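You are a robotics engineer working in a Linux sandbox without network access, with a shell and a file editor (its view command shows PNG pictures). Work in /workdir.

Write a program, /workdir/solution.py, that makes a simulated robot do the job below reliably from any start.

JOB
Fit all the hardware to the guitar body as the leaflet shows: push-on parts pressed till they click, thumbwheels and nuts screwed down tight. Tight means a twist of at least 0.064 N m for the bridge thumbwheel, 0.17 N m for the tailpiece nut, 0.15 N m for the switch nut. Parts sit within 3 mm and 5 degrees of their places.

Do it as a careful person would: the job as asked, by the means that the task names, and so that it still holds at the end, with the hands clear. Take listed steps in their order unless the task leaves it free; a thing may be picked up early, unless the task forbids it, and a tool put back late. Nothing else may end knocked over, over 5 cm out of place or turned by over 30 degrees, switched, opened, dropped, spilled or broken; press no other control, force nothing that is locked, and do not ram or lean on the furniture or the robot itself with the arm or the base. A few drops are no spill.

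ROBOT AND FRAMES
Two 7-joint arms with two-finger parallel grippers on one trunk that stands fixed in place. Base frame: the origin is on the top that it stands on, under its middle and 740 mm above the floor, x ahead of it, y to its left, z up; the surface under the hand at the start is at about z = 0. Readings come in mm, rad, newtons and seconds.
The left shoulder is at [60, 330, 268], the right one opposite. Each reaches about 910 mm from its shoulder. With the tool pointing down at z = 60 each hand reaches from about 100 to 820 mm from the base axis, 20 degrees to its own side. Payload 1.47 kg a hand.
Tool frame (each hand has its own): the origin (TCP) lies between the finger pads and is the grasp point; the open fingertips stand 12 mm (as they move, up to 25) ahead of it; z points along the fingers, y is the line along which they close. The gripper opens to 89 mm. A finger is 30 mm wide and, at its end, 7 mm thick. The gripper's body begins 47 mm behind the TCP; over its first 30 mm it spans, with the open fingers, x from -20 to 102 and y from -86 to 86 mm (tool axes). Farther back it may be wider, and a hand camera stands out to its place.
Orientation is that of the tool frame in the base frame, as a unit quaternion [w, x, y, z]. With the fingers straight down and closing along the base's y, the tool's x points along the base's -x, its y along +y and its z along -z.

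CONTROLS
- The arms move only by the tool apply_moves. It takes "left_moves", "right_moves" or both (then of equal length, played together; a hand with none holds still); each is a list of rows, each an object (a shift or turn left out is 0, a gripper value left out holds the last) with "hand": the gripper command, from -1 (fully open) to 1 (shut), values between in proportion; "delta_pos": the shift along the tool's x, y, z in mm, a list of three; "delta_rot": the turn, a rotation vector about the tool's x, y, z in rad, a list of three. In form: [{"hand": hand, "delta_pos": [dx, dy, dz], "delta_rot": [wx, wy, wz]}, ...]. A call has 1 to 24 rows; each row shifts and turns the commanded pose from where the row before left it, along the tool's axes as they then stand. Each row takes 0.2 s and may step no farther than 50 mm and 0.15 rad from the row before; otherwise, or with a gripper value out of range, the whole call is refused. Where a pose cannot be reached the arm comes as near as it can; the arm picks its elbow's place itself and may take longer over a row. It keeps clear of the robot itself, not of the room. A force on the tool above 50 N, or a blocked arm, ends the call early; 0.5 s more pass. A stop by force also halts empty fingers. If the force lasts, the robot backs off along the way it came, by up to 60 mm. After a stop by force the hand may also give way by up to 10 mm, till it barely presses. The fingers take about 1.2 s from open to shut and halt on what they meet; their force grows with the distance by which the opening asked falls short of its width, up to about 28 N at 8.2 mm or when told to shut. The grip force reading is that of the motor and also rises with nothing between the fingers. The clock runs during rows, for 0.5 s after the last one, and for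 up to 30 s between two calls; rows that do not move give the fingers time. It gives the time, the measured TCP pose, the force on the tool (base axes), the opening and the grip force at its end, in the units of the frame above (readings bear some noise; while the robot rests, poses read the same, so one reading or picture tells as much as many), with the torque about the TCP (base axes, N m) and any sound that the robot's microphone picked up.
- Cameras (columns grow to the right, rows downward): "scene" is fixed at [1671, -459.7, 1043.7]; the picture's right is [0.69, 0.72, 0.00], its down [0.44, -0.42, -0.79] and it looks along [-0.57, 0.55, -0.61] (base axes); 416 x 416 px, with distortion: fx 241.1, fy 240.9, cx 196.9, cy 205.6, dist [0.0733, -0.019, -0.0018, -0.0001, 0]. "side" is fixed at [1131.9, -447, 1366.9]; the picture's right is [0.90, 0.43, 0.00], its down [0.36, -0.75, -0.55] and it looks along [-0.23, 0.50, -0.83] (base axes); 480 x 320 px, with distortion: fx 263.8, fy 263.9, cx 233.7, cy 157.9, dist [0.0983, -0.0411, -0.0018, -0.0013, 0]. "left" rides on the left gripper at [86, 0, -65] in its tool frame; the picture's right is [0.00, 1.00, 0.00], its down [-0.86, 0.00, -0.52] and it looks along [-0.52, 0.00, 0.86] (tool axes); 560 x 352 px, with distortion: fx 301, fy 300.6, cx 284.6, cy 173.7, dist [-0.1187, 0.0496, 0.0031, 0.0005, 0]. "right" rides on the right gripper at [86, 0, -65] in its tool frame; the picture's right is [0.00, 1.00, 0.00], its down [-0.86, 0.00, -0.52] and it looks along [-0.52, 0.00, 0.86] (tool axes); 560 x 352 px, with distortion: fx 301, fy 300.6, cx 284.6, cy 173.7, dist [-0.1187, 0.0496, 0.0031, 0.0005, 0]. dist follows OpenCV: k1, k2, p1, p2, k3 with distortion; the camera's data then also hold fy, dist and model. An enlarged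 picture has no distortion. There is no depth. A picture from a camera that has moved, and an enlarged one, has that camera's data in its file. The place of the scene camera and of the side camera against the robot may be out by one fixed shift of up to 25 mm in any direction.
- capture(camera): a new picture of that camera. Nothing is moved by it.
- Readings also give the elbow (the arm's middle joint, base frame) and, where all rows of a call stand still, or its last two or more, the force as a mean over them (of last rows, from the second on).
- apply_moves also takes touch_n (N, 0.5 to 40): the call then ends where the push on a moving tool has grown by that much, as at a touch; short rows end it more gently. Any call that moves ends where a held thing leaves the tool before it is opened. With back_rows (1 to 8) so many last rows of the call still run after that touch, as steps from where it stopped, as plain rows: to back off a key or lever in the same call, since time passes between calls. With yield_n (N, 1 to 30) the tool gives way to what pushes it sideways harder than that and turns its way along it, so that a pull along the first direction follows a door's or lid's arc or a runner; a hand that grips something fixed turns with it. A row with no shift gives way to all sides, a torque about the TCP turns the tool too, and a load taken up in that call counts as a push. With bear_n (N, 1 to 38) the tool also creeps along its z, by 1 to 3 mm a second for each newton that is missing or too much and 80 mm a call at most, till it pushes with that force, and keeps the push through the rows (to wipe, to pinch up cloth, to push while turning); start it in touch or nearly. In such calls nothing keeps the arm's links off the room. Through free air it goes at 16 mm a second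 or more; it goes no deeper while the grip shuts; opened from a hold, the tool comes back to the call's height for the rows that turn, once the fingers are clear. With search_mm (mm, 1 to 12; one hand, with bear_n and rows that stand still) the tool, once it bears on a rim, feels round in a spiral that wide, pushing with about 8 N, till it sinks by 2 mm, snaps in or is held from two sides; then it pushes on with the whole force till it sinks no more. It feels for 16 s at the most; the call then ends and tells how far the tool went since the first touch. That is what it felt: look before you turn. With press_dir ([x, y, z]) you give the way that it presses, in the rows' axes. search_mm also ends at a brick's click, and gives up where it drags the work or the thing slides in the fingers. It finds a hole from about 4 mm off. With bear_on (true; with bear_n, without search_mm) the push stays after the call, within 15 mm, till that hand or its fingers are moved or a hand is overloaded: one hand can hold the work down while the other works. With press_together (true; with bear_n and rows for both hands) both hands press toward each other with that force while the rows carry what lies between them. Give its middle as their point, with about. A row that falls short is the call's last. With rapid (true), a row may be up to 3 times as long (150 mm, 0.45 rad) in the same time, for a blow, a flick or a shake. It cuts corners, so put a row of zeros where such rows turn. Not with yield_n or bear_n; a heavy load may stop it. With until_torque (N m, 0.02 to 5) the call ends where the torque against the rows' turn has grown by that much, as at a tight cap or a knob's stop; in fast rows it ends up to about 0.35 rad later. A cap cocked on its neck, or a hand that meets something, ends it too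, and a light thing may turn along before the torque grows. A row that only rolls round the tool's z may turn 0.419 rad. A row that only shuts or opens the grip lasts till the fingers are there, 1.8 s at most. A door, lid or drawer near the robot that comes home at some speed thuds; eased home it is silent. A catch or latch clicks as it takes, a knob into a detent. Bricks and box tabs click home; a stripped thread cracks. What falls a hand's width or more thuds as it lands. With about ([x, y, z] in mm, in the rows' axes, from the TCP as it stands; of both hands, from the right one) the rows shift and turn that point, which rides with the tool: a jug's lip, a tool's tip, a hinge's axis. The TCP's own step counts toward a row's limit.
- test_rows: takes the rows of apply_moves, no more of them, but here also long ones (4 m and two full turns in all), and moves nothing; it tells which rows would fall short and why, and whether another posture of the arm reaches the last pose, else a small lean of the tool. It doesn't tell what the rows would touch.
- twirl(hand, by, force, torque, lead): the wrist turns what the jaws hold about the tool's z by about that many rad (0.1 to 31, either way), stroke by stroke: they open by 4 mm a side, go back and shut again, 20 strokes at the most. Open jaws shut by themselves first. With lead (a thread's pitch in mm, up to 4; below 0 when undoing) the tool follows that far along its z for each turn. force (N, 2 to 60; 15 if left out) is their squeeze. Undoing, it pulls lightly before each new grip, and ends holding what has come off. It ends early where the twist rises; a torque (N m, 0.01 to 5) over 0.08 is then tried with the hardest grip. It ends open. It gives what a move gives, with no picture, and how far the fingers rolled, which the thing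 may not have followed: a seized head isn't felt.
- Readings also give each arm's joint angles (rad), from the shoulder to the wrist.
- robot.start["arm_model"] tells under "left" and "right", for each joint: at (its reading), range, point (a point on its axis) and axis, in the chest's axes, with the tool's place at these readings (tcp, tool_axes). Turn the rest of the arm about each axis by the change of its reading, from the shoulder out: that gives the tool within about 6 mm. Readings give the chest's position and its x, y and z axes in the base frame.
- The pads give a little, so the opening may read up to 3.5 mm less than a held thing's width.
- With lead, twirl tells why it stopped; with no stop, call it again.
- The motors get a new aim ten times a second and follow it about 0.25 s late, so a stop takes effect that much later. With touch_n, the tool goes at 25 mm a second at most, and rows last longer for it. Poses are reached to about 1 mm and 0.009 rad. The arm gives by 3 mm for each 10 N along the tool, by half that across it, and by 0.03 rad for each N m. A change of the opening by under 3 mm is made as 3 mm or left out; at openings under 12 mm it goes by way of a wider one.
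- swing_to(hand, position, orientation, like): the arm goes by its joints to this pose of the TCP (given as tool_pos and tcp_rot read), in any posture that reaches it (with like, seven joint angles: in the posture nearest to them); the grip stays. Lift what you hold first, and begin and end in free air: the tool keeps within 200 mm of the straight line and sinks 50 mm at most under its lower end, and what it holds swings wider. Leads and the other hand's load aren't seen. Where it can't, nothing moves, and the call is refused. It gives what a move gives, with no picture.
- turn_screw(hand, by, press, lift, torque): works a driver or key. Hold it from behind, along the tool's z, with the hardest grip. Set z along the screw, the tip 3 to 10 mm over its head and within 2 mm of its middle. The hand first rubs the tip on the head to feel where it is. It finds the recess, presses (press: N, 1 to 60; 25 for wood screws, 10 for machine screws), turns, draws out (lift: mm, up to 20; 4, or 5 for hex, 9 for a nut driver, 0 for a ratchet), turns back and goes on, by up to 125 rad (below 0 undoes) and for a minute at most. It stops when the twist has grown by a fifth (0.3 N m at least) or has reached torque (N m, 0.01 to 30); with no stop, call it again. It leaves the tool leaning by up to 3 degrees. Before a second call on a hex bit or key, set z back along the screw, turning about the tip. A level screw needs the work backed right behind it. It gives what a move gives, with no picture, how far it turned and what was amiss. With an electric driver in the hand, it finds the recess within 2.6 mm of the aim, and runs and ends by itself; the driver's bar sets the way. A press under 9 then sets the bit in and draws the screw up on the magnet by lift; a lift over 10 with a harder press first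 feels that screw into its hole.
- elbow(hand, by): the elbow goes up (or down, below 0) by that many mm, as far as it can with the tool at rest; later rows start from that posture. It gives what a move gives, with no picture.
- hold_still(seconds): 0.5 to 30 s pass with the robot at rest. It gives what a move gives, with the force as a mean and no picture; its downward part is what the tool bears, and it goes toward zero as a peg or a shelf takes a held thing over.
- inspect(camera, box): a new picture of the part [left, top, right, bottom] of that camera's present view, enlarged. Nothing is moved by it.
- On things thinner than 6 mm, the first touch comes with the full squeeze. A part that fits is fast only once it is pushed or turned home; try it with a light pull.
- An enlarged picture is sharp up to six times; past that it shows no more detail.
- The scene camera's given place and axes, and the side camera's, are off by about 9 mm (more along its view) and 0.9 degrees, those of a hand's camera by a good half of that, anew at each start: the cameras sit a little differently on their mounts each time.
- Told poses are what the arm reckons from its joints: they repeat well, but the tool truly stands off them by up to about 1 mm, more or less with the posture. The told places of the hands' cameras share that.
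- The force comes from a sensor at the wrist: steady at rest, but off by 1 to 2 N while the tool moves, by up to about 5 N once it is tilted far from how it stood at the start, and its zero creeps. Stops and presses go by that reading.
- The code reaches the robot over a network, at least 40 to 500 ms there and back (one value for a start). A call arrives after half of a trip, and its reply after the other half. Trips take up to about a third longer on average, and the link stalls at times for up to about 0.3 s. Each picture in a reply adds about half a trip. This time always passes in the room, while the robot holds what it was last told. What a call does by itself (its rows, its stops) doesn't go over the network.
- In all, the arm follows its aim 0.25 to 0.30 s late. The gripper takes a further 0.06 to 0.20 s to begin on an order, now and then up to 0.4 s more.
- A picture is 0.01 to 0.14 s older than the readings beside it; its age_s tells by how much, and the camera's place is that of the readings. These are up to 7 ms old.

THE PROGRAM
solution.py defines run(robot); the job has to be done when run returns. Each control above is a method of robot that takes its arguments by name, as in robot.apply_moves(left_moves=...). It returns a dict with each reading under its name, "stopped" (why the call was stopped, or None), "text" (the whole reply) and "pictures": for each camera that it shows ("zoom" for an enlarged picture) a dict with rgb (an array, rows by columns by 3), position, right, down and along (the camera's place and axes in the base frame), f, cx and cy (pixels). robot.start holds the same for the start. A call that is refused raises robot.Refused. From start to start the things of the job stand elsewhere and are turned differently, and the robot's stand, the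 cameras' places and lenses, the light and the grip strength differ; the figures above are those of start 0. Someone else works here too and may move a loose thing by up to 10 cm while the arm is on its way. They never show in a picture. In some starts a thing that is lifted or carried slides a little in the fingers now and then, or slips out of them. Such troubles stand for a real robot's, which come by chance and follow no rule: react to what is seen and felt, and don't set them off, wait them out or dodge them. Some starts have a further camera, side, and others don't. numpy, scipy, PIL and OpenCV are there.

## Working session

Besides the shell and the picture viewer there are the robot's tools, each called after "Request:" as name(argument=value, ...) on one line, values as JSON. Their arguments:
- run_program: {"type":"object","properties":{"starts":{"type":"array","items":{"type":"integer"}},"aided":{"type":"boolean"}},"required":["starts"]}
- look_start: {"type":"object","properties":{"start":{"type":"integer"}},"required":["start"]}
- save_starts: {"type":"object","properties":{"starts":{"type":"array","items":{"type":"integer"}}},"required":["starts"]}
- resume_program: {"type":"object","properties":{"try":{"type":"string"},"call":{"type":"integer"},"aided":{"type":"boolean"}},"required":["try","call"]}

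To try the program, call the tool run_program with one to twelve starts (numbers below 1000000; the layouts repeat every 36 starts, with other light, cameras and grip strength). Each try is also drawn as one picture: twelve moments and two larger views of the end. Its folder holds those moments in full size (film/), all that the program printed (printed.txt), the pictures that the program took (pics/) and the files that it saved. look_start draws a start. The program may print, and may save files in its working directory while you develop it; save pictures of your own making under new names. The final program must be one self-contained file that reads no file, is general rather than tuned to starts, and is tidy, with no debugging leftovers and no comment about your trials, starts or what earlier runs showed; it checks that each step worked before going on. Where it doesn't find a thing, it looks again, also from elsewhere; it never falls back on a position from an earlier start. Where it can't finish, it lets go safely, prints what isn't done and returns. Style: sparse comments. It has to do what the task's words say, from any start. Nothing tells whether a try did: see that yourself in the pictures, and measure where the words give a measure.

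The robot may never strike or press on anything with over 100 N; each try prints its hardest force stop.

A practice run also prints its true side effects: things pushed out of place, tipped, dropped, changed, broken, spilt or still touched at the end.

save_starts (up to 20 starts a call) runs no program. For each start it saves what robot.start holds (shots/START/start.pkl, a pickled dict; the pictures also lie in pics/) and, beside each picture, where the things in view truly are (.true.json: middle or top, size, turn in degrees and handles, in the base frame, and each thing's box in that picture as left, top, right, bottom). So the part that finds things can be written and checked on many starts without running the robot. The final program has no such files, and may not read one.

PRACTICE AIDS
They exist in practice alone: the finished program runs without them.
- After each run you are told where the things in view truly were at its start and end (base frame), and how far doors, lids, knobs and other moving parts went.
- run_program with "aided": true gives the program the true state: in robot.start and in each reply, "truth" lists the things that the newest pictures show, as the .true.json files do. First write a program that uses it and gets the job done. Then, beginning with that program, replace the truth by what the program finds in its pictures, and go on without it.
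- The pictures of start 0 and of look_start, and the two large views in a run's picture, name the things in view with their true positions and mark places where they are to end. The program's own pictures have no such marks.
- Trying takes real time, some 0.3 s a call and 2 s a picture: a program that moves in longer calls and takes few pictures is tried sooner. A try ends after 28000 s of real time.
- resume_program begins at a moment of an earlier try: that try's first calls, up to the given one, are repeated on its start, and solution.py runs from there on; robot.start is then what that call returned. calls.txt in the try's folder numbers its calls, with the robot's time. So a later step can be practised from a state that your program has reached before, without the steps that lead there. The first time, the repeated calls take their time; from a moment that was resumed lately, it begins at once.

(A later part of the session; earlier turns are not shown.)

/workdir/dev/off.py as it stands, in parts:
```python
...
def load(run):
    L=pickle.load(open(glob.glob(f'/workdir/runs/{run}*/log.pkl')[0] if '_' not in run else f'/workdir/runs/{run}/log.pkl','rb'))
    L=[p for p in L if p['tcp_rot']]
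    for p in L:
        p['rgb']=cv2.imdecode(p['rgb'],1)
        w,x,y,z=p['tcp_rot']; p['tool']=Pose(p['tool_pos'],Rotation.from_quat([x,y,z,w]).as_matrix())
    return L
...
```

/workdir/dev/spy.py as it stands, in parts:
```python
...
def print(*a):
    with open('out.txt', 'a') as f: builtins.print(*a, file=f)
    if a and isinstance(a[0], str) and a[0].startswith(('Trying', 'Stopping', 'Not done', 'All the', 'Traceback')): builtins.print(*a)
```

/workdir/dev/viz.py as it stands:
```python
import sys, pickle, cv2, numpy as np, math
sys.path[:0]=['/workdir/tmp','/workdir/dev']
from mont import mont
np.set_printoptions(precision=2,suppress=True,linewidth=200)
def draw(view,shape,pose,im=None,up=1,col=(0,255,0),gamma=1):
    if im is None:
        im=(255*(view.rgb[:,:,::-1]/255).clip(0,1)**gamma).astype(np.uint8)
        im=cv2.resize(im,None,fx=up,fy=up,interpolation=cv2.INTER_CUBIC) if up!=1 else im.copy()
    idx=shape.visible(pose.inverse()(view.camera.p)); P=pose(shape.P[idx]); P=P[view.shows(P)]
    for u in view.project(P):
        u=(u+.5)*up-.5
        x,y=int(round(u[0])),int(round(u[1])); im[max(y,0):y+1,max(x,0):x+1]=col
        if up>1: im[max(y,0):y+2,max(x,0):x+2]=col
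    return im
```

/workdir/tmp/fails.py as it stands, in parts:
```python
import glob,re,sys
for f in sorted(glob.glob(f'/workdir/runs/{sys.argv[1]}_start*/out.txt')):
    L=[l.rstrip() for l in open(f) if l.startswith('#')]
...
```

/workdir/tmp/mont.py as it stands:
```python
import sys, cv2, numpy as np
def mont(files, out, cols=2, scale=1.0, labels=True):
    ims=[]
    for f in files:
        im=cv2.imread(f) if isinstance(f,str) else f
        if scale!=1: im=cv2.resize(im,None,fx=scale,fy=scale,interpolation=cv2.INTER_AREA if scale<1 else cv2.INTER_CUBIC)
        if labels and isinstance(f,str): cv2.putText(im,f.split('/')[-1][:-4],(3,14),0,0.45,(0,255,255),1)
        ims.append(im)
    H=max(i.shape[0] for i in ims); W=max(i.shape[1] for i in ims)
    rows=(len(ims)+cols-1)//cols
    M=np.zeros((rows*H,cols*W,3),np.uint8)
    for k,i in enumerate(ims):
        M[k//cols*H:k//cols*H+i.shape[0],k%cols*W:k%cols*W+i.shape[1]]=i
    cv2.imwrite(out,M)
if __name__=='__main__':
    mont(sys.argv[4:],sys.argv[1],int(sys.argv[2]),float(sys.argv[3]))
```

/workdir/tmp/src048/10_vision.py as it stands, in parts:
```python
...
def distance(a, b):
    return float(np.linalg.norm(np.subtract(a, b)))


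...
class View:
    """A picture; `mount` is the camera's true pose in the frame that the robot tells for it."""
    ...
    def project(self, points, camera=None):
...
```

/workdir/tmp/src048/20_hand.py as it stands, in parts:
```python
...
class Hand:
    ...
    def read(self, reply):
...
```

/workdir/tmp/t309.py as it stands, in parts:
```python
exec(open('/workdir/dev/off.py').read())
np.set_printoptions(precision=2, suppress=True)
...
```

Request:
run_program(starts=[313,314,315,316,317,318,319,320,321,322,323,324])

```text
start 313: the program ran to its end; ended at 1940 s after 837 calls; force stops 0; side effects: none; picture: runs/048_start313/film.png
truly, at the start (base frame, mm): guitar body middle [523.0, 40.0, 35.0], turned 90.0 degrees; saddle bridge middle [391.0, 325.0, 16.0], turned 16.0 degrees; tailpiece middle [438.0, 427.0, 15.0], turned 90.0 degrees; switch washer middle [520.0, 305.0, 19.0], turned 90.0 degrees; black pickup middle [613.0, -269.0, 22.0], turned 96.0 degrees; pickup ring middle [512.0, -269.0, 12.0], turned 87.0 degrees; cream pickup middle [613.0, -361.0, 22.0], turned 82.0 degrees; pickup ring middle [512.0, -361.0, 12.0], turned 92.0 degrees; bridge thumbwheel middle [503.0, 386.0, 12.0], turned 96.0 degrees; tailpiece nut middle [464.0, 305.0, 16.0], turned 90.0 degrees; bridge thumbwheel middle [520.0, 423.0, 12.0], turned 90.0 degrees; tailpiece nut middle [460.0, 389.0, 16.0], turned -65.0 degrees; volume knob middle [630.0, 305.0, 17.0], turned 90.0 degrees; volume knob middle [383.0, 501.0, 9.0], turned -59.0 degrees; tone knob middle [448.0, 479.0, 9.0], turned -105.0 degrees; tone knob middle [575.0, 305.0, 17.0], turned 90.0 degrees
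truly, at the end (base frame, mm): guitar body middle [523.0, 41.0, 35.0], turned 89.0 degrees; saddle bridge middle [521.0, -36.0, 59.0], turned 89.0 degrees; tailpiece middle [520.0, -83.0, 49.0], turned 89.0 degrees; switch washer middle [433.0, 170.0, 43.0], turned 149.0 degrees; black pickup middle [522.0, 109.0, 40.0], turned 89.0 degrees; pickup ring middle [522.0, 109.0, 46.0], turned 89.0 degrees; cream pickup middle [521.0, 15.0, 40.0], turned 89.0 degrees; pickup ring middle [521.0, 15.0, 46.0], turned 90.0 degrees; bridge thumbwheel middle [484.0, -34.0, 47.0], turned 27.0 degrees; tailpiece nut middle [561.0, -83.0, 63.0], turned -129.0 degrees; volume knob middle [643.0, -32.0, 55.0], turned 30.0 degrees; volume knob middle [608.0, -60.0, 55.0], turned -124.0 degrees; tone knob middle [641.0, -92.0, 55.0], turned 96.0 degrees; tone knob middle [602.0, -118.0, 55.0], turned -50.0 degrees; switch nut middle [433.0, 170.0, 48.0], turned 172.0 degrees; switch tip middle [433.0, 170.0, 70.0], turned 81.0 degrees
Trying again: the left hand was stopped on its way (stopped in row 7 (left hand): the held thing left the tool; the commanded pose is now the measured one).
All the hardware is fitted.

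start 314: the program ran to its end; ended at 2144 s after 926 calls; force stops 0; side effects: none; picture: runs/048_start314/film.png
truly, at the start (base frame, mm): guitar body middle [529.0, -64.0, 35.0], turned 88.0 degrees; saddle bridge middle [377.0, 269.0, 15.0], turned 115.0 degrees; tailpiece middle [438.0, 327.0, 15.0], turned 90.0 degrees; switch washer middle [520.0, 205.0, 19.0], turned 90.0 degrees; black pickup middle [613.0, -369.0, 22.0], turned 96.0 degrees; pickup ring middle [512.0, -369.0, 12.0], turned 87.0 degrees; cream pickup middle [613.0, -461.0, 22.0], turned 82.0 degrees; pickup ring middle [512.0, -461.0, 12.0], turned 92.0 degrees; bridge thumbwheel middle [529.0, 276.0, 12.0], turned 104.0 degrees; tailpiece nut middle [464.0, 205.0, 16.0], turned 90.0 degrees; bridge thumbwheel middle [520.0, 323.0, 12.0], turned 90.0 degrees; tailpiece nut middle [464.0, 261.0, 16.0], turned 90.0 degrees; volume knob middle [586.0, 415.0, 9.0], turned 99.0 degrees; volume knob middle [630.0, 410.0, 9.0], turned 64.0 degrees; tone knob middle [600.0, 345.0, 17.0], turned 42.0 degrees; tone knob middle [523.0, 392.0, 9.0], turned -43.0 degrees
truly, at the end (base frame, mm): guitar body middle [521.0, -53.0, 35.0], turned 88.0 degrees; saddle bridge middle [516.0, -128.0, 59.0], turned 88.0 degrees; tailpiece middle [515.0, -177.0, 49.0], turned -92.0 degrees; switch washer middle [435.0, 78.0, 43.0], turned 129.0 degrees; black pickup middle [522.0, 15.0, 40.0], turned 88.0 degrees; pickup ring middle [519.0, -79.0, 46.0], turned 88.0 degrees; cream pickup middle [519.0, -79.0, 40.0], turned 87.0 degrees; pickup ring middle [522.0, 15.0, 46.0], turned 87.0 degrees; bridge thumbwheel middle [554.0, -130.0, 47.0], turned 88.0 degrees; tailpiece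 nut middle [556.0, -179.0, 63.0], turned 93.0 degrees; bridge thumbwheel middle [480.0, -128.0, 47.0], turned 37.0 degrees; tailpiece nut middle [474.0, -175.0, 63.0], turned 38.0 degrees; volume knob middle [639.0, -130.0, 55.0], turned -55.0 degrees; volume knob middle [603.0, -156.0, 55.0], turned -93.0 degrees; tone knob middle [635.0, -190.0, 55.0], turned -113.0 degrees; tone knob middle [595.0, -214.0, 55.0], turned -35.0 degrees
Trying again: the right hand was stopped on its way (stopped in row 2 (right hand): the held thing left the tool; the commanded pose is now the measured one).
Trying again: the black pickup was not gripped.
All the hardware is fitted.

start 315: the program ran to its end; ended at 2107 s after 955 calls; force stops 0; side effects: none; picture: runs/048_start315/film.png
truly, at the start (base frame, mm): guitar body middle [530.0, -66.0, 35.0], turned 93.0 degrees; saddle bridge middle [400.0, 254.0, 16.0], turned 47.0 degrees; tailpiece middle [438.0, 327.0, 15.0], turned 90.0 degrees; switch washer middle [520.0, 205.0, 19.0], turned 90.0 degrees; black pickup middle [647.0, -359.0, 22.0], turned 15.0 degrees; pickup ring middle [542.0, -356.0, 12.0], turned 3.0 degrees; cream pickup middle [620.0, -465.0, 22.0], turned 80.0 degrees; pickup ring middle [489.0, -512.0, 11.0], turned -79.0 degrees; bridge thumbwheel middle [520.0, 265.0, 12.0], turned 90.0 degrees; tailpiece nut middle [464.0, 205.0, 16.0], turned 90.0 degrees; bridge thumbwheel middle [538.0, 216.0, 12.0], turned -119.0 degrees; tailpiece nut middle [476.0, 274.0, 16.0], turned 169.0 degrees; volume knob middle [636.0, 283.0, 17.0], turned -104.0 degrees; volume knob middle [523.0, 404.0, 9.0], turned -175.0 degrees; tone knob middle [414.0, 412.0, 9.0], turned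 -128.0 degrees; tone knob middle [577.0, 416.0, 9.0], turned 40.0 degrees
truly, at the end (base frame, mm): guitar body middle [528.0, -66.0, 35.0], turned 93.0 degrees; saddle bridge middle [531.0, -142.0, 59.0], turned -87.0 degrees; tailpiece middle [534.0, -189.0, 49.0], turned -87.0 degrees; switch washer middle [430.0, 58.0, 43.0], turned 122.0 degrees; black pickup middle [523.0, 3.0, 40.0], turned 93.0 degrees; pickup ring middle [529.0, -91.0, 46.0], turned 93.0 degrees; cream pickup middle [529.0, -91.0, 40.0], turned 93.0 degrees; pickup ring middle [523.0, 3.0, 46.0], turned -87.0 degrees; bridge thumbwheel middle [495.0, -143.0, 47.0], turned 41.0 degrees; tailpiece nut middle [494.0, -192.0, 63.0], turned 29.0 degrees; bridge thumbwheel middle [569.0, -139.0, 47.0], turned 159.0 degrees; tailpiece nut middle [575.0, -187.0, 63.0], turned 170.0 degrees; volume knob middle [653.0, -130.0, 55.0], turned -162.0 degrees; volume knob middle [620.0, -160.0, 55.0], turned 35.0 degrees; tone knob middle [618.0, -218.0, 55.0], turned -127.0 degrees; tone knob middle [656.0, -190.0, 55.0], turned -95.0 degrees
Trying again: something is in the way of the fingers at the switch tip.
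Trying again: something is in the way of the fingers at the switch tip.
All the hardware is fitted.

start 316: the program ran to its end; ended at 2760 s after 1198 calls; force stops 0; side effects: none; picture: runs/048_start316/film.png
truly, at the start (base frame, mm): guitar body middle [534.0, -69.0, 35.0], turned 93.0 degrees; saddle bridge middle [371.0, 214.0, 13.0], turned -159.0 degrees; tailpiece middle [438.0, 327.0, 15.0], turned 90.0 degrees; switch washer middle [520.0, 205.0, 19.0], turned 90.0 degrees; black pickup middle [641.0, -367.0, 22.0], turned 179.0 degrees; pickup ring middle [512.0, -369.0, 12.0], turned 87.0 degrees; cream pickup middle [613.0, -461.0, 22.0], turned 82.0 degrees; pickup ring middle [512.0, -461.0, 12.0], turned 92.0 degrees; bridge thumbwheel middle [519.0, 238.0, 12.0], turned 56.0 degrees; tailpiece nut middle [464.0, 205.0, 16.0], turned 90.0 degrees; bridge thumbwheel middle [520.0, 323.0, 12.0], turned 90.0 degrees; tailpiece nut middle [464.0, 261.0, 16.0], turned 90.0 degrees; volume knob middle [593.0, 200.0, 17.0], turned -62.0 degrees; volume knob middle [557.0, 427.0, 9.0], turned 165.0 degrees; tone knob middle [389.0, 401.0, 9.0], turned 67.0 degrees; tone knob middle [625.0, 320.0, 17.0], turned 36.0 degrees
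truly, at the end (base frame, mm): guitar body middle [533.0, -69.0, 35.0], turned 93.0 degrees; saddle bridge middle [536.0, -145.0, 59.0], turned -88.0 degrees; tailpiece middle [539.0, -192.0, 49.0], turned -87.0 degrees; switch washer middle [437.0, 54.0, 43.0], turned 112.0 degrees; black pickup middle [529.0, -1.0, 40.0], turned -87.0 degrees; pickup ring middle [534.0, -95.0, 46.0], turned 94.0 degrees; cream pickup middle [534.0, -96.0, 40.0], turned 93.0 degrees; pickup ring middle [529.0, -1.0, 46.0], turned 93.0 degrees; bridge thumbwheel middle [573.0, -143.0, 47.0], turned 90.0 degrees; tailpiece nut middle [497.0, -195.0, 63.0], turned 28.0 degrees; bridge thumbwheel middle [499.0, -147.0, 47.0], turned 41.0 degrees; tailpiece nut middle [579.0, -191.0, 63.0], turned 44.0 degrees; volume knob middle [624.0, -165.0, 55.0], turned -48.0 degrees; volume knob middle [657.0, -136.0, 55.0], turned 14.0 degrees; tone knob middle [659.0, -196.0, 55.0], turned -150.0 degrees; tone knob middle [621.0, -223.0, 55.0], turned -93.0 degrees
Trying again: the left hand was stopped on its way (stopped in row 3 (left hand): the held thing left the tool; the commanded pose is now the measured one).
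Trying again: the right hand was stopped on its way (stopped in row 9 (right hand): the held thing left the tool; the commanded pose is now the measured one).
Trying again: something is in the way of the fingers at the pickup ring.
Trying again: something is in the way of the fingers at the pickup ring.
Trying again: the left hand was stopped on its way (stopped in row 6 (left hand): the held thing left the tool; the commanded pose is now the measured one).
All the hardware is fitted.

start 317: the program ran to its end; ended at 2205 s after 989 calls; force stops 1, the hardest at 50 N; side effects: none; picture: runs/048_start317/film.png
truly, at the start (base frame, mm): guitar body middle [530.0, 26.0, 35.0], turned 88.0 degrees; saddle bridge middle [368.0, 321.0, 14.0], turned 55.0 degrees; tailpiece middle [438.0, 427.0, 15.0], turned 90.0 degrees; switch washer middle [520.0, 305.0, 19.0], turned 90.0 degrees; black pickup middle [614.0, -264.0, 22.0], turned 100.0 degrees; pickup ring middle [513.0, -271.0, 12.0], turned 91.0 degrees; cream pickup middle [620.0, -356.0, 22.0], turned 86.0 degrees; pickup ring middle [492.0, -411.0, 12.0], turned 33.0 degrees; bridge thumbwheel middle [520.0, 365.0, 12.0], turned 90.0 degrees; tailpiece nut middle [464.0, 305.0, 16.0], turned 90.0 degrees; bridge thumbwheel middle [520.0, 423.0, 12.0], turned 90.0 degrees; tailpiece nut middle [434.0, 379.0, 16.0], turned 166.0 degrees; volume knob middle [439.0, 507.0, 9.0], turned 8.0 degrees; volume knob middle [514.0, 502.0, 9.0], turned -122.0 degrees; tone knob middle [598.0, 496.0, 9.0], turned 140.0 degrees; tone knob middle [393.0, 497.0, 9.0], turned 27.0 degrees
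truly, at the end (base frame, mm): guitar body middle [529.0, 26.0, 35.0], turned 88.0 degrees; saddle bridge middle [525.0, -50.0, 59.0], turned 88.0 degrees; tailpiece middle [524.0, -97.0, 49.0], turned 88.0 degrees; switch washer middle [442.0, 158.0, 43.0], turned 133.0 degrees; black pickup middle [530.0, 94.0, 40.0], turned 88.0 degrees; pickup ring middle [530.0, 94.0, 46.0], turned -92.0 degrees; cream pickup middle [527.0, 0.0, 40.0], turned 88.0 degrees; pickup ring middle [527.0, 0.0, 46.0], turned 88.0 degrees; bridge thumbwheel middle [489.0, -49.0, 47.0], turned 32.0 degrees; tailpiece nut middle [483.0, -96.0, 63.0], turned 33.0 degrees; tailpiece nut middle [565.0, -99.0, 63.0], turned 97.0 degrees; volume knob middle [648.0, -50.0, 55.0], turned -110.0 degrees; tone knob middle [605.0, -134.0, 55.0], turned 136.0 degrees; tone knob middle [645.0, -110.0, 55.0], turned 36.0 degrees; switch nut middle [442.0, 157.0, 48.0], turned -78.0 degrees; switch tip middle [442.0, 157.0, 70.0], turned -9.0 degrees
Trying again: the right hand was stopped on its way (stopped in row 3 (right hand): the held thing left the tool; the commanded pose is now the measured one).
Trying again: the right hand was stopped on its way (stopped in row 10 (right hand): the held thing left the tool; the commanded pose is now the measured one).
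Trying again: something is in the way of the fingers at the pickup ring.
Trying again: something is in the way of the fingers at the pickup ring.
Trying again: something is in the way of the fingers at the pickup ring.
All the hardware is fitted.

start 318: the program ran to its end; ended at 2014 s after 900 calls; force stops 0; side effects: none; picture: runs/048_start318/film.png
truly, at the start (base frame, mm): guitar body middle [523.0, -86.0, 35.0], turned 90.0 degrees; saddle bridge middle [403.0, 193.0, 16.0], turned -43.0 degrees; tailpiece middle [438.0, 327.0, 15.0], turned 90.0 degrees; switch washer middle [520.0, 205.0, 19.0], turned 90.0 degrees; black pickup middle [618.0, -351.0, 22.0], turned -12.0 degrees; pickup ring middle [523.0, -362.0, 12.0], turned 87.0 degrees; cream pickup middle [624.0, -455.0, 22.0], turned 82.0 degrees; pickup ring middle [504.0, -494.0, 12.0], turned -88.0 degrees; bridge thumbwheel middle [520.0, 265.0, 12.0], turned 90.0 degrees; tailpiece nut middle [464.0, 205.0, 16.0], turned 90.0 degrees; bridge thumbwheel middle [520.0, 323.0, 12.0], turned 90.0 degrees; tailpiece nut middle [464.0, 261.0, 16.0], turned 90.0 degrees; volume knob middle [622.0, 225.0, 17.0], turned -28.0 degrees; volume knob middle [476.0, 404.0, 9.0], turned 89.0 degrees; tone knob middle [420.0, 427.0, 9.0], turned 44.0 degrees; tone knob middle [608.0, 275.0, 17.0], turned -18.0 degrees
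truly, at the end (base frame, mm): guitar body middle [522.0, -86.0, 35.0], turned 90.0 degrees; saddle bridge middle [520.0, -162.0, 59.0], turned 90.0 degrees; tailpiece middle [522.0, -210.0, 49.0], turned -90.0 degrees; switch washer middle [432.0, 43.0, 43.0], turned 134.0 degrees; black pickup middle [521.0, -18.0, 40.0], turned -90.0 degrees; pickup ring middle [521.0, -112.0, 46.0], turned 90.0 degrees; cream pickup middle [521.0, -112.0, 40.0], turned 90.0 degrees; pickup ring middle [521.0, -18.0, 46.0], turned -90.0 degrees; bridge thumbwheel middle [558.0, -162.0, 47.0], turned 58.0 degrees; tailpiece nut middle [480.0, -210.0, 63.0], turned 83.0 degrees; bridge thumbwheel middle [484.0, -162.0, 47.0], turned 49.0 degrees; tailpiece nut middle [562.0, -210.0, 63.0], turned 39.0 degrees; volume knob middle [608.0, -186.0, 55.0], turned -85.0 degrees; volume knob middle [643.0, -158.0, 55.0], turned 88.0 degrees; tone knob middle [642.0, -218.0, 55.0], turned -75.0 degrees; tone knob middle [603.0, -244.0, 55.0], turned -79.0 degrees
All the hardware is fitted.

start 319: the program ran to its end; ended at 2422 s after 963 calls; force stops 0; side effects: none; picture: runs/048_start319/film.png
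truly, at the start (base frame, mm): guitar body middle [509.0, -21.0, 35.0], turned 89.0 degrees; saddle bridge middle [373.0, 306.0, 15.0], turned 93.0 degrees; tailpiece middle [438.0, 377.0, 15.0], turned 90.0 degrees; switch washer middle [520.0, 255.0, 19.0], turned 90.0 degrees; black pickup middle [613.0, -319.0, 22.0], turned 96.0 degrees; pickup ring middle [512.0, -319.0, 12.0], turned 87.0 degrees; cream pickup middle [613.0, -411.0, 22.0], turned 82.0 degrees; pickup ring middle [479.0, -421.0, 12.0], turned -80.0 degrees; bridge thumbwheel middle [520.0, 315.0, 12.0], turned 90.0 degrees; tailpiece nut middle [464.0, 255.0, 16.0], turned 90.0 degrees; bridge thumbwheel middle [520.0, 373.0, 12.0], turned 90.0 degrees; tailpiece nut middle [474.0, 338.0, 16.0], turned 97.0 degrees; volume knob middle [632.0, 452.0, 9.0], turned -13.0 degrees; volume knob middle [385.0, 463.0, 9.0], turned 151.0 degrees; tone knob middle [492.0, 475.0, 9.0], turned -92.0 degrees; tone knob middle [572.0, 365.0, 17.0], turned -116.0 degrees
truly, at the end (base frame, mm): guitar body middle [509.0, -21.0, 35.0], turned 89.0 degrees; saddle bridge middle [506.0, -97.0, 59.0], turned 89.0 degrees; tailpiece middle [505.0, -144.0, 49.0], turned 89.0 degrees; switch washer middle [420.0, 109.0, 43.0], turned 133.0 degrees; black pickup middle [509.0, 47.0, 40.0], turned 88.0 degrees; pickup ring middle [509.0, 47.0, 46.0], turned 89.0 degrees; cream pickup middle [507.0, -47.0, 40.0], turned 89.0 degrees; pickup ring middle [507.0, -47.0, 46.0], turned -91.0 degrees; bridge thumbwheel middle [543.0, -97.0, 47.0], turned 38.0 degrees; tailpiece nut middle [465.0, -144.0, 63.0], turned 37.0 degrees; bridge thumbwheel middle [469.0, -96.0, 47.0], turned 49.0 degrees; tailpiece nut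 middle [547.0, -145.0, 63.0], turned 20.0 degrees; volume knob middle [628.0, -95.0, 55.0], turned -149.0 degrees; tone knob middle [626.0, -155.0, 55.0], turned 112.0 degrees; tone knob middle [587.0, -180.0, 55.0], turned 167.0 degrees; switch nut middle [420.0, 109.0, 48.0], turned -53.0 degrees
Trying again: the switch tip was not gripped.
All the hardware is fitted.

start 320: the program ran to its end; ended at 1964 s after 834 calls; force stops 0; side effects: none; picture: runs/048_start320/film.png
truly, at the start (base frame, mm): guitar body middle [525.0, 21.0, 35.0], turned 85.0 degrees; saddle bridge middle [402.0, 363.0, 16.0], turned 61.0 degrees; tailpiece middle [438.0, 427.0, 15.0], turned 90.0 degrees; switch washer middle [520.0, 305.0, 19.0], turned 90.0 degrees; black pickup middle [613.0, -269.0, 22.0], turned 96.0 degrees; pickup ring middle [512.0, -269.0, 12.0], turned 87.0 degrees; cream pickup middle [613.0, -361.0, 22.0], turned 82.0 degrees; pickup ring middle [512.0, -361.0, 12.0], turned 92.0 degrees; bridge thumbwheel middle [529.0, 357.0, 12.0], turned 148.0 degrees; tailpiece nut middle [464.0, 305.0, 16.0], turned 90.0 degrees; bridge thumbwheel middle [520.0, 423.0, 12.0], turned 90.0 degrees; tailpiece nut middle [481.0, 386.0, 16.0], turned -176.0 degrees; volume knob middle [597.0, 459.0, 17.0], turned 39.0 degrees; volume knob middle [443.0, 508.0, 9.0], turned 113.0 degrees; tone knob middle [630.0, 365.0, 17.0], turned 90.0 degrees; tone knob middle [533.0, 522.0, 9.0], turned 122.0 degrees
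truly, at the end (base frame, mm): guitar body middle [524.0, 22.0, 35.0], turned 85.0 degrees; saddle bridge middle [516.0, -54.0, 59.0], turned 85.0 degrees; tailpiece middle [512.0, -102.0, 49.0], turned 85.0 degrees; switch washer middle [446.0, 158.0, 43.0], turned 129.0 degrees; black pickup middle [530.0, 89.0, 40.0], turned 84.0 degrees; pickup ring middle [530.0, 90.0, 46.0], turned 84.0 degrees; cream pickup middle [521.0, -4.0, 40.0], turned 85.0 degrees; pickup ring middle [521.0, -4.0, 46.0], turned 85.0 degrees; bridge thumbwheel middle [479.0, -50.0, 47.0], turned 133.0 degrees; tailpiece nut middle [552.0, -105.0, 63.0], turned 49.0 degrees; bridge thumbwheel middle [553.0, -57.0, 47.0], turned 64.0 degrees; tailpiece nut middle [471.0, -98.0, 63.0], turned 128.0 degrees; volume knob middle [601.0, -86.0, 55.0], turned -3.0 degrees; volume knob middle [638.0, -61.0, 55.0], turned -37.0 degrees; tone knob middle [590.0, -143.0, 55.0], turned 47.0 degrees; tone knob middle [631.0, -121.0, 55.0], turned -10.0 degrees
Trying again: something is in the way of the fingers at the tailpiece.
All the hardware is fitted.

start 321: the program ran to its end; ended at 2059 s after 917 calls; force stops 0; side effects: none; picture: runs/048_start321/film.png
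truly, at the start (base frame, mm): guitar body middle [525.0, -65.0, 35.0], turned 89.0 degrees; saddle bridge middle [367.0, 197.0, 14.0], turned -123.0 degrees; tailpiece middle [438.0, 327.0, 15.0], turned 90.0 degrees; switch washer middle [520.0, 205.0, 19.0], turned 90.0 degrees; black pickup middle [660.0, -355.0, 22.0], turned 4.0 degrees; pickup ring middle [515.0, -366.0, 12.0], turned 87.0 degrees; cream pickup middle [616.0, -457.0, 22.0], turned 82.0 degrees; pickup ring middle [501.0, -496.0, 12.0], turned 8.0 degrees; bridge thumbwheel middle [484.0, 215.0, 12.0], turned -1.0 degrees; tailpiece nut middle [441.0, 222.0, 16.0], turned -2.0 degrees; bridge thumbwheel middle [520.0, 323.0, 12.0], turned 90.0 degrees; tailpiece nut middle [464.0, 261.0, 16.0], turned 90.0 degrees; volume knob middle [547.0, 414.0, 9.0], turned -161.0 degrees; volume knob middle [618.0, 339.0, 17.0], turned -162.0 degrees; tone knob middle [425.0, 418.0, 9.0], turned 129.0 degrees; tone knob middle [637.0, 239.0, 17.0], turned 107.0 degrees
truly, at the end (base frame, mm): guitar body middle [524.0, -66.0, 35.0], turned 89.0 degrees; saddle bridge middle [522.0, -142.0, 59.0], turned 89.0 degrees; tailpiece middle [520.0, -189.0, 49.0], turned -91.0 degrees; switch washer middle [436.0, 65.0, 43.0], turned 134.0 degrees; black pickup middle [525.0, 2.0, 40.0], turned 89.0 degrees; pickup ring middle [523.0, -91.0, 46.0], turned 89.0 degrees; cream pickup middle [523.0, -92.0, 40.0], turned 89.0 degrees; pickup ring middle [525.0, 3.0, 46.0], turned 89.0 degrees; bridge thumbwheel middle [559.0, -142.0, 47.0], turned -41.0 degrees; tailpiece nut middle [480.0, -188.0, 63.0], turned -28.0 degrees; bridge thumbwheel middle [485.0, -140.0, 47.0], turned 39.0 degrees; tailpiece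 nut middle [562.0, -190.0, 63.0], turned 37.0 degrees; volume knob middle [644.0, -140.0, 55.0], turned -149.0 degrees; volume knob middle [608.0, -167.0, 55.0], turned 46.0 degrees; tone knob middle [642.0, -200.0, 55.0], turned 119.0 degrees; tone knob middle [602.0, -225.0, 55.0], turned 33.0 degrees
Trying again: the right hand was stopped on its way (stopped in row 4 (right hand): the held thing left the tool; the commanded pose is now the measured one).
Trying again: the left hand was stopped on its way (stopped in row 11 (left hand): the held thing left the tool; the commanded pose is now the measured one).
All the hardware is fitted.

start 322: the program ran to its end; ended at 2023 s after 844 calls; force stops 0; side effects: none; picture: runs/048_start322/film.png
truly, at the start (base frame, mm): guitar body middle [529.0, 44.0, 35.0], turned 90.0 degrees; saddle bridge middle [392.0, 327.0, 16.0], turned -71.0 degrees; tailpiece middle [438.0, 427.0, 15.0], turned 90.0 degrees; switch washer middle [520.0, 305.0, 19.0], turned 90.0 degrees; black pickup middle [618.0, -233.0, 22.0], turned -77.0 degrees; pickup ring middle [512.0, -269.0, 12.0], turned 87.0 degrees; cream pickup middle [613.0, -361.0, 22.0], turned 82.0 degrees; pickup ring middle [488.0, -387.0, 12.0], turned -136.0 degrees; bridge thumbwheel middle [518.0, 339.0, 12.0], turned 178.0 degrees; tailpiece nut middle [464.0, 305.0, 16.0], turned 90.0 degrees; bridge thumbwheel middle [520.0, 423.0, 12.0], turned 90.0 degrees; tailpiece nut middle [464.0, 361.0, 16.0], turned 90.0 degrees; volume knob middle [630.0, 305.0, 17.0], turned 90.0 degrees; volume knob middle [420.0, 483.0, 9.0], turned -14.0 degrees; tone knob middle [589.0, 507.0, 9.0], turned -117.0 degrees; tone knob middle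 [465.0, 523.0, 9.0], turned -20.0 degrees
truly, at the end (base frame, mm): guitar body middle [528.0, 46.0, 35.0], turned 90.0 degrees; saddle bridge middle [528.0, -30.0, 59.0], turned -90.0 degrees; tailpiece middle [527.0, -78.0, 49.0], turned 90.0 degrees; switch washer middle [437.0, 175.0, 43.0], turned 151.0 degrees; black pickup middle [527.0, 114.0, 40.0], turned -90.0 degrees; pickup ring middle [527.0, 114.0, 46.0], turned 90.0 degrees; cream pickup middle [527.0, 20.0, 40.0], turned 89.0 degrees; pickup ring middle [527.0, 20.0, 46.0], turned -90.0 degrees; bridge thumbwheel middle [490.0, -30.0, 47.0], turned 51.0 degrees; tailpiece nut middle [486.0, -78.0, 63.0], turned 39.0 degrees; bridge thumbwheel middle [564.0, -30.0, 47.0], turned 70.0 degrees; tailpiece nut middle [568.0, -78.0, 63.0], turned -52.0 degrees; volume knob middle [649.0, -26.0, 55.0], turned 38.0 degrees; volume knob middle [614.0, -54.0, 55.0], turned -169.0 degrees; tone knob middle [609.0, -112.0, 55.0], turned 74.0 degrees; tone knob middle [648.0, -86.0, 55.0], turned -177.0 degrees
Trying again: the tailpiece nut was not gripped.
All the hardware is fitted.

start 323: the program ran to its end; ended at 2279 s after 900 calls; force stops 0; side effects: none; picture: runs/048_start323/film.png
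truly, at the start (base frame, mm): guitar body middle [533.0, 20.0, 35.0], turned 92.0 degrees; saddle bridge middle [412.0, 298.0, 16.0], turned -174.0 degrees; tailpiece middle [438.0, 427.0, 15.0], turned 90.0 degrees; switch washer middle [520.0, 305.0, 19.0], turned 90.0 degrees; black pickup middle [615.0, -270.0, 22.0], turned 98.0 degrees; pickup ring middle [514.0, -273.0, 12.0], turned 89.0 degrees; cream pickup middle [618.0, -362.0, 22.0], turned 84.0 degrees; pickup ring middle [517.0, -365.0, 12.0], turned 94.0 degrees; bridge thumbwheel middle [506.0, 347.0, 12.0], turned -119.0 degrees; tailpiece nut middle [464.0, 305.0, 16.0], turned 90.0 degrees; bridge thumbwheel middle [520.0, 423.0, 12.0], turned 90.0 degrees; tailpiece nut middle [464.0, 361.0, 16.0], turned 90.0 degrees; volume knob middle [630.0, 305.0, 17.0], turned 90.0 degrees; volume knob middle [618.0, 435.0, 17.0], turned -19.0 degrees; tone knob middle [600.0, 359.0, 17.0], turned -25.0 degrees; tone knob middle [575.0, 305.0, 17.0], turned 90.0 degrees
truly, at the end (base frame, mm): guitar body middle [532.0, 21.0, 35.0], turned 91.0 degrees; saddle bridge middle [533.0, -55.0, 59.0], turned -88.0 degrees; tailpiece middle [534.0, -103.0, 49.0], turned 91.0 degrees; switch washer middle [437.0, 148.0, 43.0], turned 50.0 degrees; black pickup middle [529.0, 89.0, 40.0], turned 92.0 degrees; pickup ring middle [529.0, 89.0, 46.0], turned 91.0 degrees; cream pickup middle [531.0, -5.0, 40.0], turned 92.0 degrees; pickup ring middle [531.0, -5.0, 46.0], turned 92.0 degrees; bridge thumbwheel middle [570.0, -54.0, 47.0], turned -138.0 degrees; bridge thumbwheel middle [496.0, -56.0, 47.0], turned 55.0 degrees; tailpiece nut middle [575.0, -102.0, 63.0], turned 41.0 degrees; volume knob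 middle [655.0, -48.0, 55.0], turned 34.0 degrees; tone knob middle [617.0, -135.0, 55.0], turned -86.0 degrees; tone knob middle [655.0, -108.0, 55.0], turned 22.0 degrees; switch nut middle [437.0, 147.0, 48.0], turned -155.0 degrees; switch tip middle [437.0, 147.0, 70.0], turned 86.0 degrees
Trying again: the thumbwheel was not gripped.
Trying again: the left hand was stopped on its way (stopped in row 3 (left hand): the held thing left the tool; the commanded pose is now the measured one).
All the hardware is fitted.

start 324: the program ran to its end; ended at 2019 s after 976 calls; force stops 0; side effects: none; picture: runs/048_start324/film.png
truly, at the start (base frame, mm): guitar body middle [539.0, -35.0, 35.0], turned 93.0 degrees; saddle bridge middle [337.0, 300.0, 7.0], turned -180.0 degrees; tailpiece middle [438.0, 377.0, 15.0], turned 90.0 degrees; switch washer middle [520.0, 255.0, 19.0], turned 90.0 degrees; black pickup middle [659.0, -312.0, 22.0], turned -19.0 degrees; pickup ring middle [512.0, -319.0, 12.0], turned 87.0 degrees; cream pickup middle [613.0, -411.0, 22.0], turned 82.0 degrees; pickup ring middle [498.0, -441.0, 12.0], turned -167.0 degrees; bridge thumbwheel middle [520.0, 315.0, 12.0], turned 90.0 degrees; tailpiece nut middle [420.0, 266.0, 16.0], turned 131.0 degrees; bridge thumbwheel middle [534.0, 379.0, 12.0], turned 34.0 degrees; tailpiece nut middle [463.0, 264.0, 16.0], turned -105.0 degrees; volume knob middle [583.0, 264.0, 17.0], turned -42.0 degrees; volume knob middle [398.0, 461.0, 9.0], turned 62.0 degrees; tone knob middle [616.0, 346.0, 17.0], turned -65.0 degrees; tone knob middle [609.0, 473.0, 9.0], turned -96.0 degrees
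truly, at the end (base frame, mm): guitar body middle [538.0, -35.0, 35.0], turned 92.0 degrees; saddle bridge middle [540.0, -110.0, 59.0], turned -87.0 degrees; tailpiece middle [542.0, -158.0, 49.0], turned -88.0 degrees; switch washer middle [441.0, 89.0, 43.0], turned 136.0 degrees; black pickup middle [534.0, 33.0, 40.0], turned -88.0 degrees; pickup ring middle [534.0, 34.0, 46.0], turned 93.0 degrees; cream pickup middle [537.0, -61.0, 40.0], turned 92.0 degrees; pickup ring middle [538.0, -60.0, 46.0], turned -88.0 degrees; bridge thumbwheel middle [577.0, -109.0, 47.0], turned 27.0 degrees; tailpiece nut middle [501.0, -160.0, 63.0], turned 104.0 degrees; bridge thumbwheel middle [503.0, -112.0, 47.0], turned -78.0 degrees; tailpiece nut middle [583.0, -157.0, 63.0], turned -136.0 degrees; volume knob middle [661.0, -101.0, 55.0], turned -107.0 degrees; volume knob middle [628.0, -131.0, 55.0], turned -97.0 degrees; tone knob middle [625.0, -189.0, 55.0], turned -56.0 degrees; tone knob middle [663.0, -161.0, 55.0], turned 146.0 degrees
All the hardware is fitted.
```

```bash
cd /workdir; ls runs/048_start313 runs/048_start313/film | head -30; python3 -c "
import cv2; print(cv2.imread('runs/048_start313/film.png').shape)"; cat runs/048_start313/calls.txt | tail -3 | cut -c1-200
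```

```text
runs/048_start313:
calls.txt
film
film.png
pics
printed.txt
solution.py

runs/048_start313/film:
00_0s.png
01_35s.png
02_60s.png
03_129s.png
04_257s.png
05_379s.png
06_573s.png
07_787s.png
08_1112s.png
09_1547s.png
10_1719s.png
11_1940s.png
(1000, 1280, 3)
835 1936.0 s capture
836 1937.4 s apply_moves
837 1939.8 s swing_to
```

View /workdir/runs/048_start314/film.png

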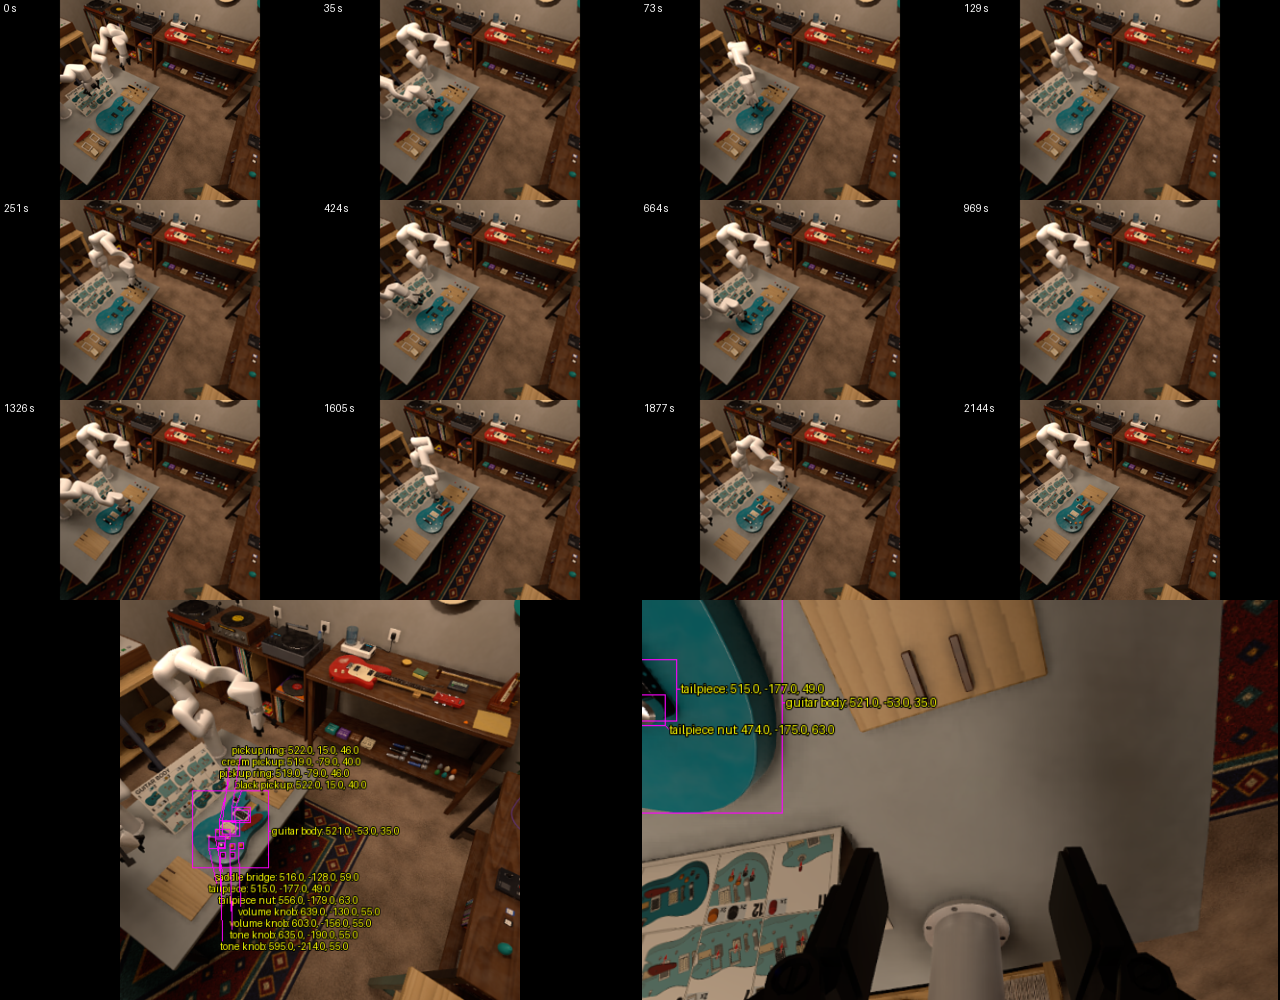

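```bash
cd /workdir && cat fp.py; ls runs/048_start314/pics | tail -6; cat runs/048_start314/pics/$(ls runs/048_start314/pics | grep json | tail -1) | head -c 600
```

```text
#!/usr/bin/env python3
# fp.py RUN cols scale a-b ... : pictures that a final build took
import sys, glob, cv2, numpy as np
sys.path[:0]=['/workdir/dev','/workdir/tmp']
from viz import mont
fs={int(f.split('/')[-1].split('_')[0]):f for f in glob.glob(f'/workdir/runs/{sys.argv[1]}/pics/*.png')}
ims=[]
for a in sys.argv[4:]:
    lo,hi=(map(int,a.split('-')) if '-' in a else (int(a),int(a)))
    for n in sorted(fs):
        if lo<=n<=hi:
            im=(255*(cv2.imread(fs[n])/255)**.7).astype(np.uint8); im=cv2.resize(im,(560,352)); cv2.putText(im,str(n),(3,22),0,.8,(0,255,255),2); ims.append(im)
mont(ims,'/workdir/tmp/a.png',int(sys.argv[2]),float(sys.argv[3]))
958_right.json
958_right.png
959_zoom.json
959_zoom.png
977_right.json
977_right.png
{"position": [722.3, -113.0, 180.0], "right": [0.2199, -0.9755, -0.0039], "down": [-0.8332, -0.1899, 0.5194], "along": [-0.5075, -0.1109, -0.8546], "f": 301.0, "cx": 284.6, "cy": 173.7, "fy": 300.6, "dist": [-0.1187, 0.0496, 0.0031, 0.0005, 0], "model": "radial", "age_s": 0.113}
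```

```bash
cd /workdir && cat > endv.py <<'E'
#!/usr/bin/env python3
# endv.py RUNNO : last picture of each start
import sys, glob, cv2, numpy as np
sys.path[:0]=['/workdir/dev','/workdir/tmp']
from viz import mont
ims=[]
for d in sorted(glob.glob(f'/workdir/runs/{sys.argv[1]}_start*')):
    fs=sorted(glob.glob(d+'/pics/*.png'),key=lambda f:int(f.split('/')[-1].split('_')[0]))
    im=(255*(cv2.imread(fs[-1])/255)**.7).astype(np.uint8); im=cv2.resize(im,(560,352)); cv2.putText(im,d[-3:],(3,22),0,.8,(0,255,255),2); ims.append(im)
mont(ims,'/workdir/tmp/a.png',3,1.)
E
python3 endv.py 048
```

```text
(no output)
```

View /workdir/tmp/a.png

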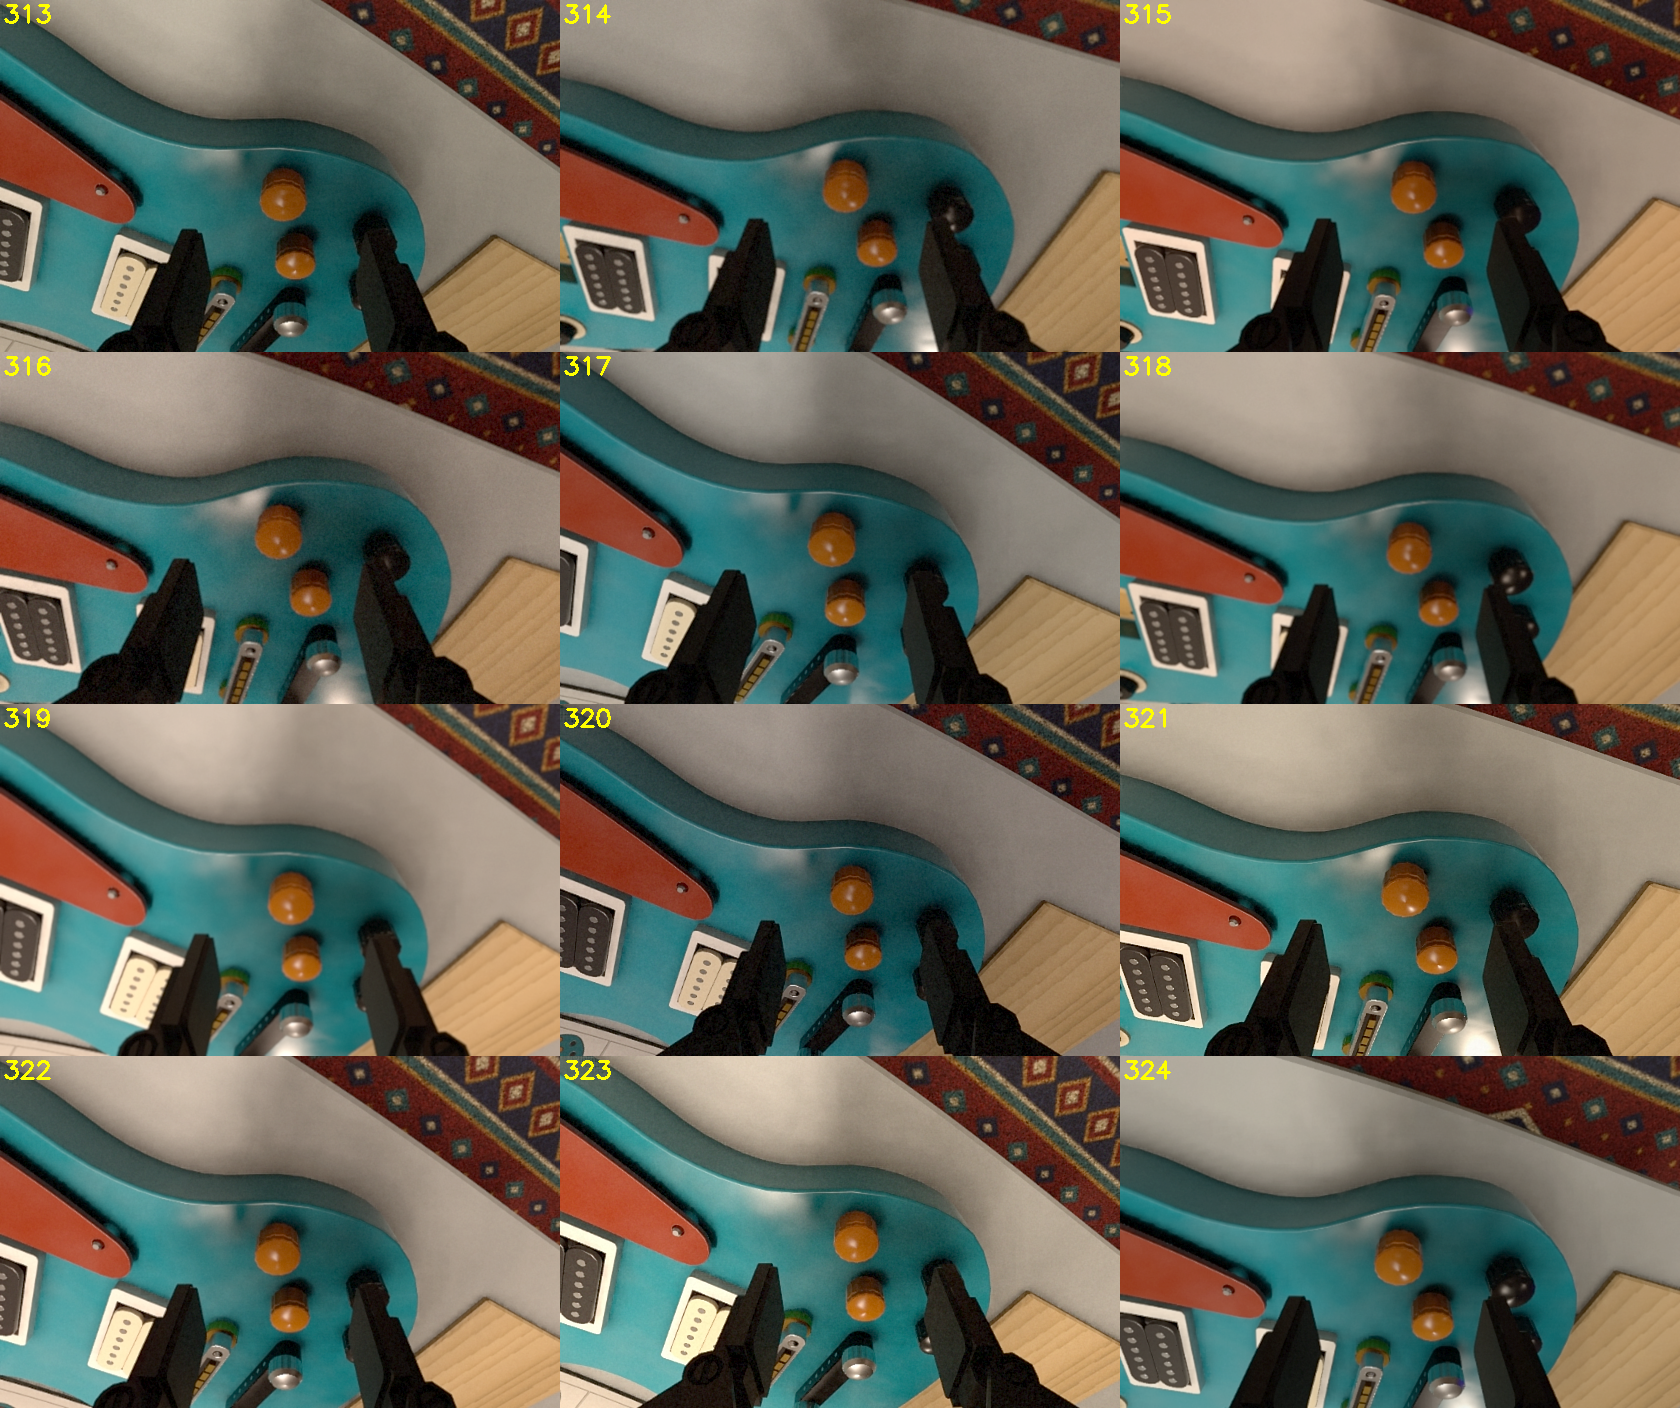

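```bash
cd /workdir && export OMP_NUM_THREADS=1 && cat > tmp/sw.py <<'E'
exec(open('/workdir/dev/off.py').read())
import json
W={313:(433,170),314:(435,78),315:(430,58),316:(437,54),317:(442,158),318:(432,43),319:(420,109),320:(446,158),321:(436,65),322:(437,175),323:(437,148),324:(441,89)}
ims=[]
for s,w in W.items():
    best=None
    fs=sorted(glob.glob(f'/workdir/runs/048_start{s}/pics/*_left.json')+glob.glob(f'/workdir/runs/048_start{s}/pics/*_right.json'),key=lambda f:int(f.split('/')[-1].split('_')[0]))
    for f in fs:
        j=json.load(open(f))
        if distance(np.r_[w,60],j['position'])<175 and j['position'][2]>165: best=f,j
    f,j=best; j['rgb']=cv2.imread(f[:-4]+'png')[...,::-1].copy()
    v=View(j); u=v.project(np.array([[*w,60.]]))[0]
    im=cv2.getRectSubPix(j['rgb'][...,::-1].copy(),(130,130),tuple(map(float,u)))
    im=cv2.resize((255*(im/255)**.7).astype(np.uint8),(325,325),interpolation=cv2.INTER_CUBIC); cv2.putText(im,f'{s} '+f.split('/')[-1][:-5],(3,22),0,.7,(0,255,255),2); ims.append(im)
mont(ims,'/workdir/tmp/a.png',4,1.)
E
python3 tmp/sw.py
```

```text
(no output)
```

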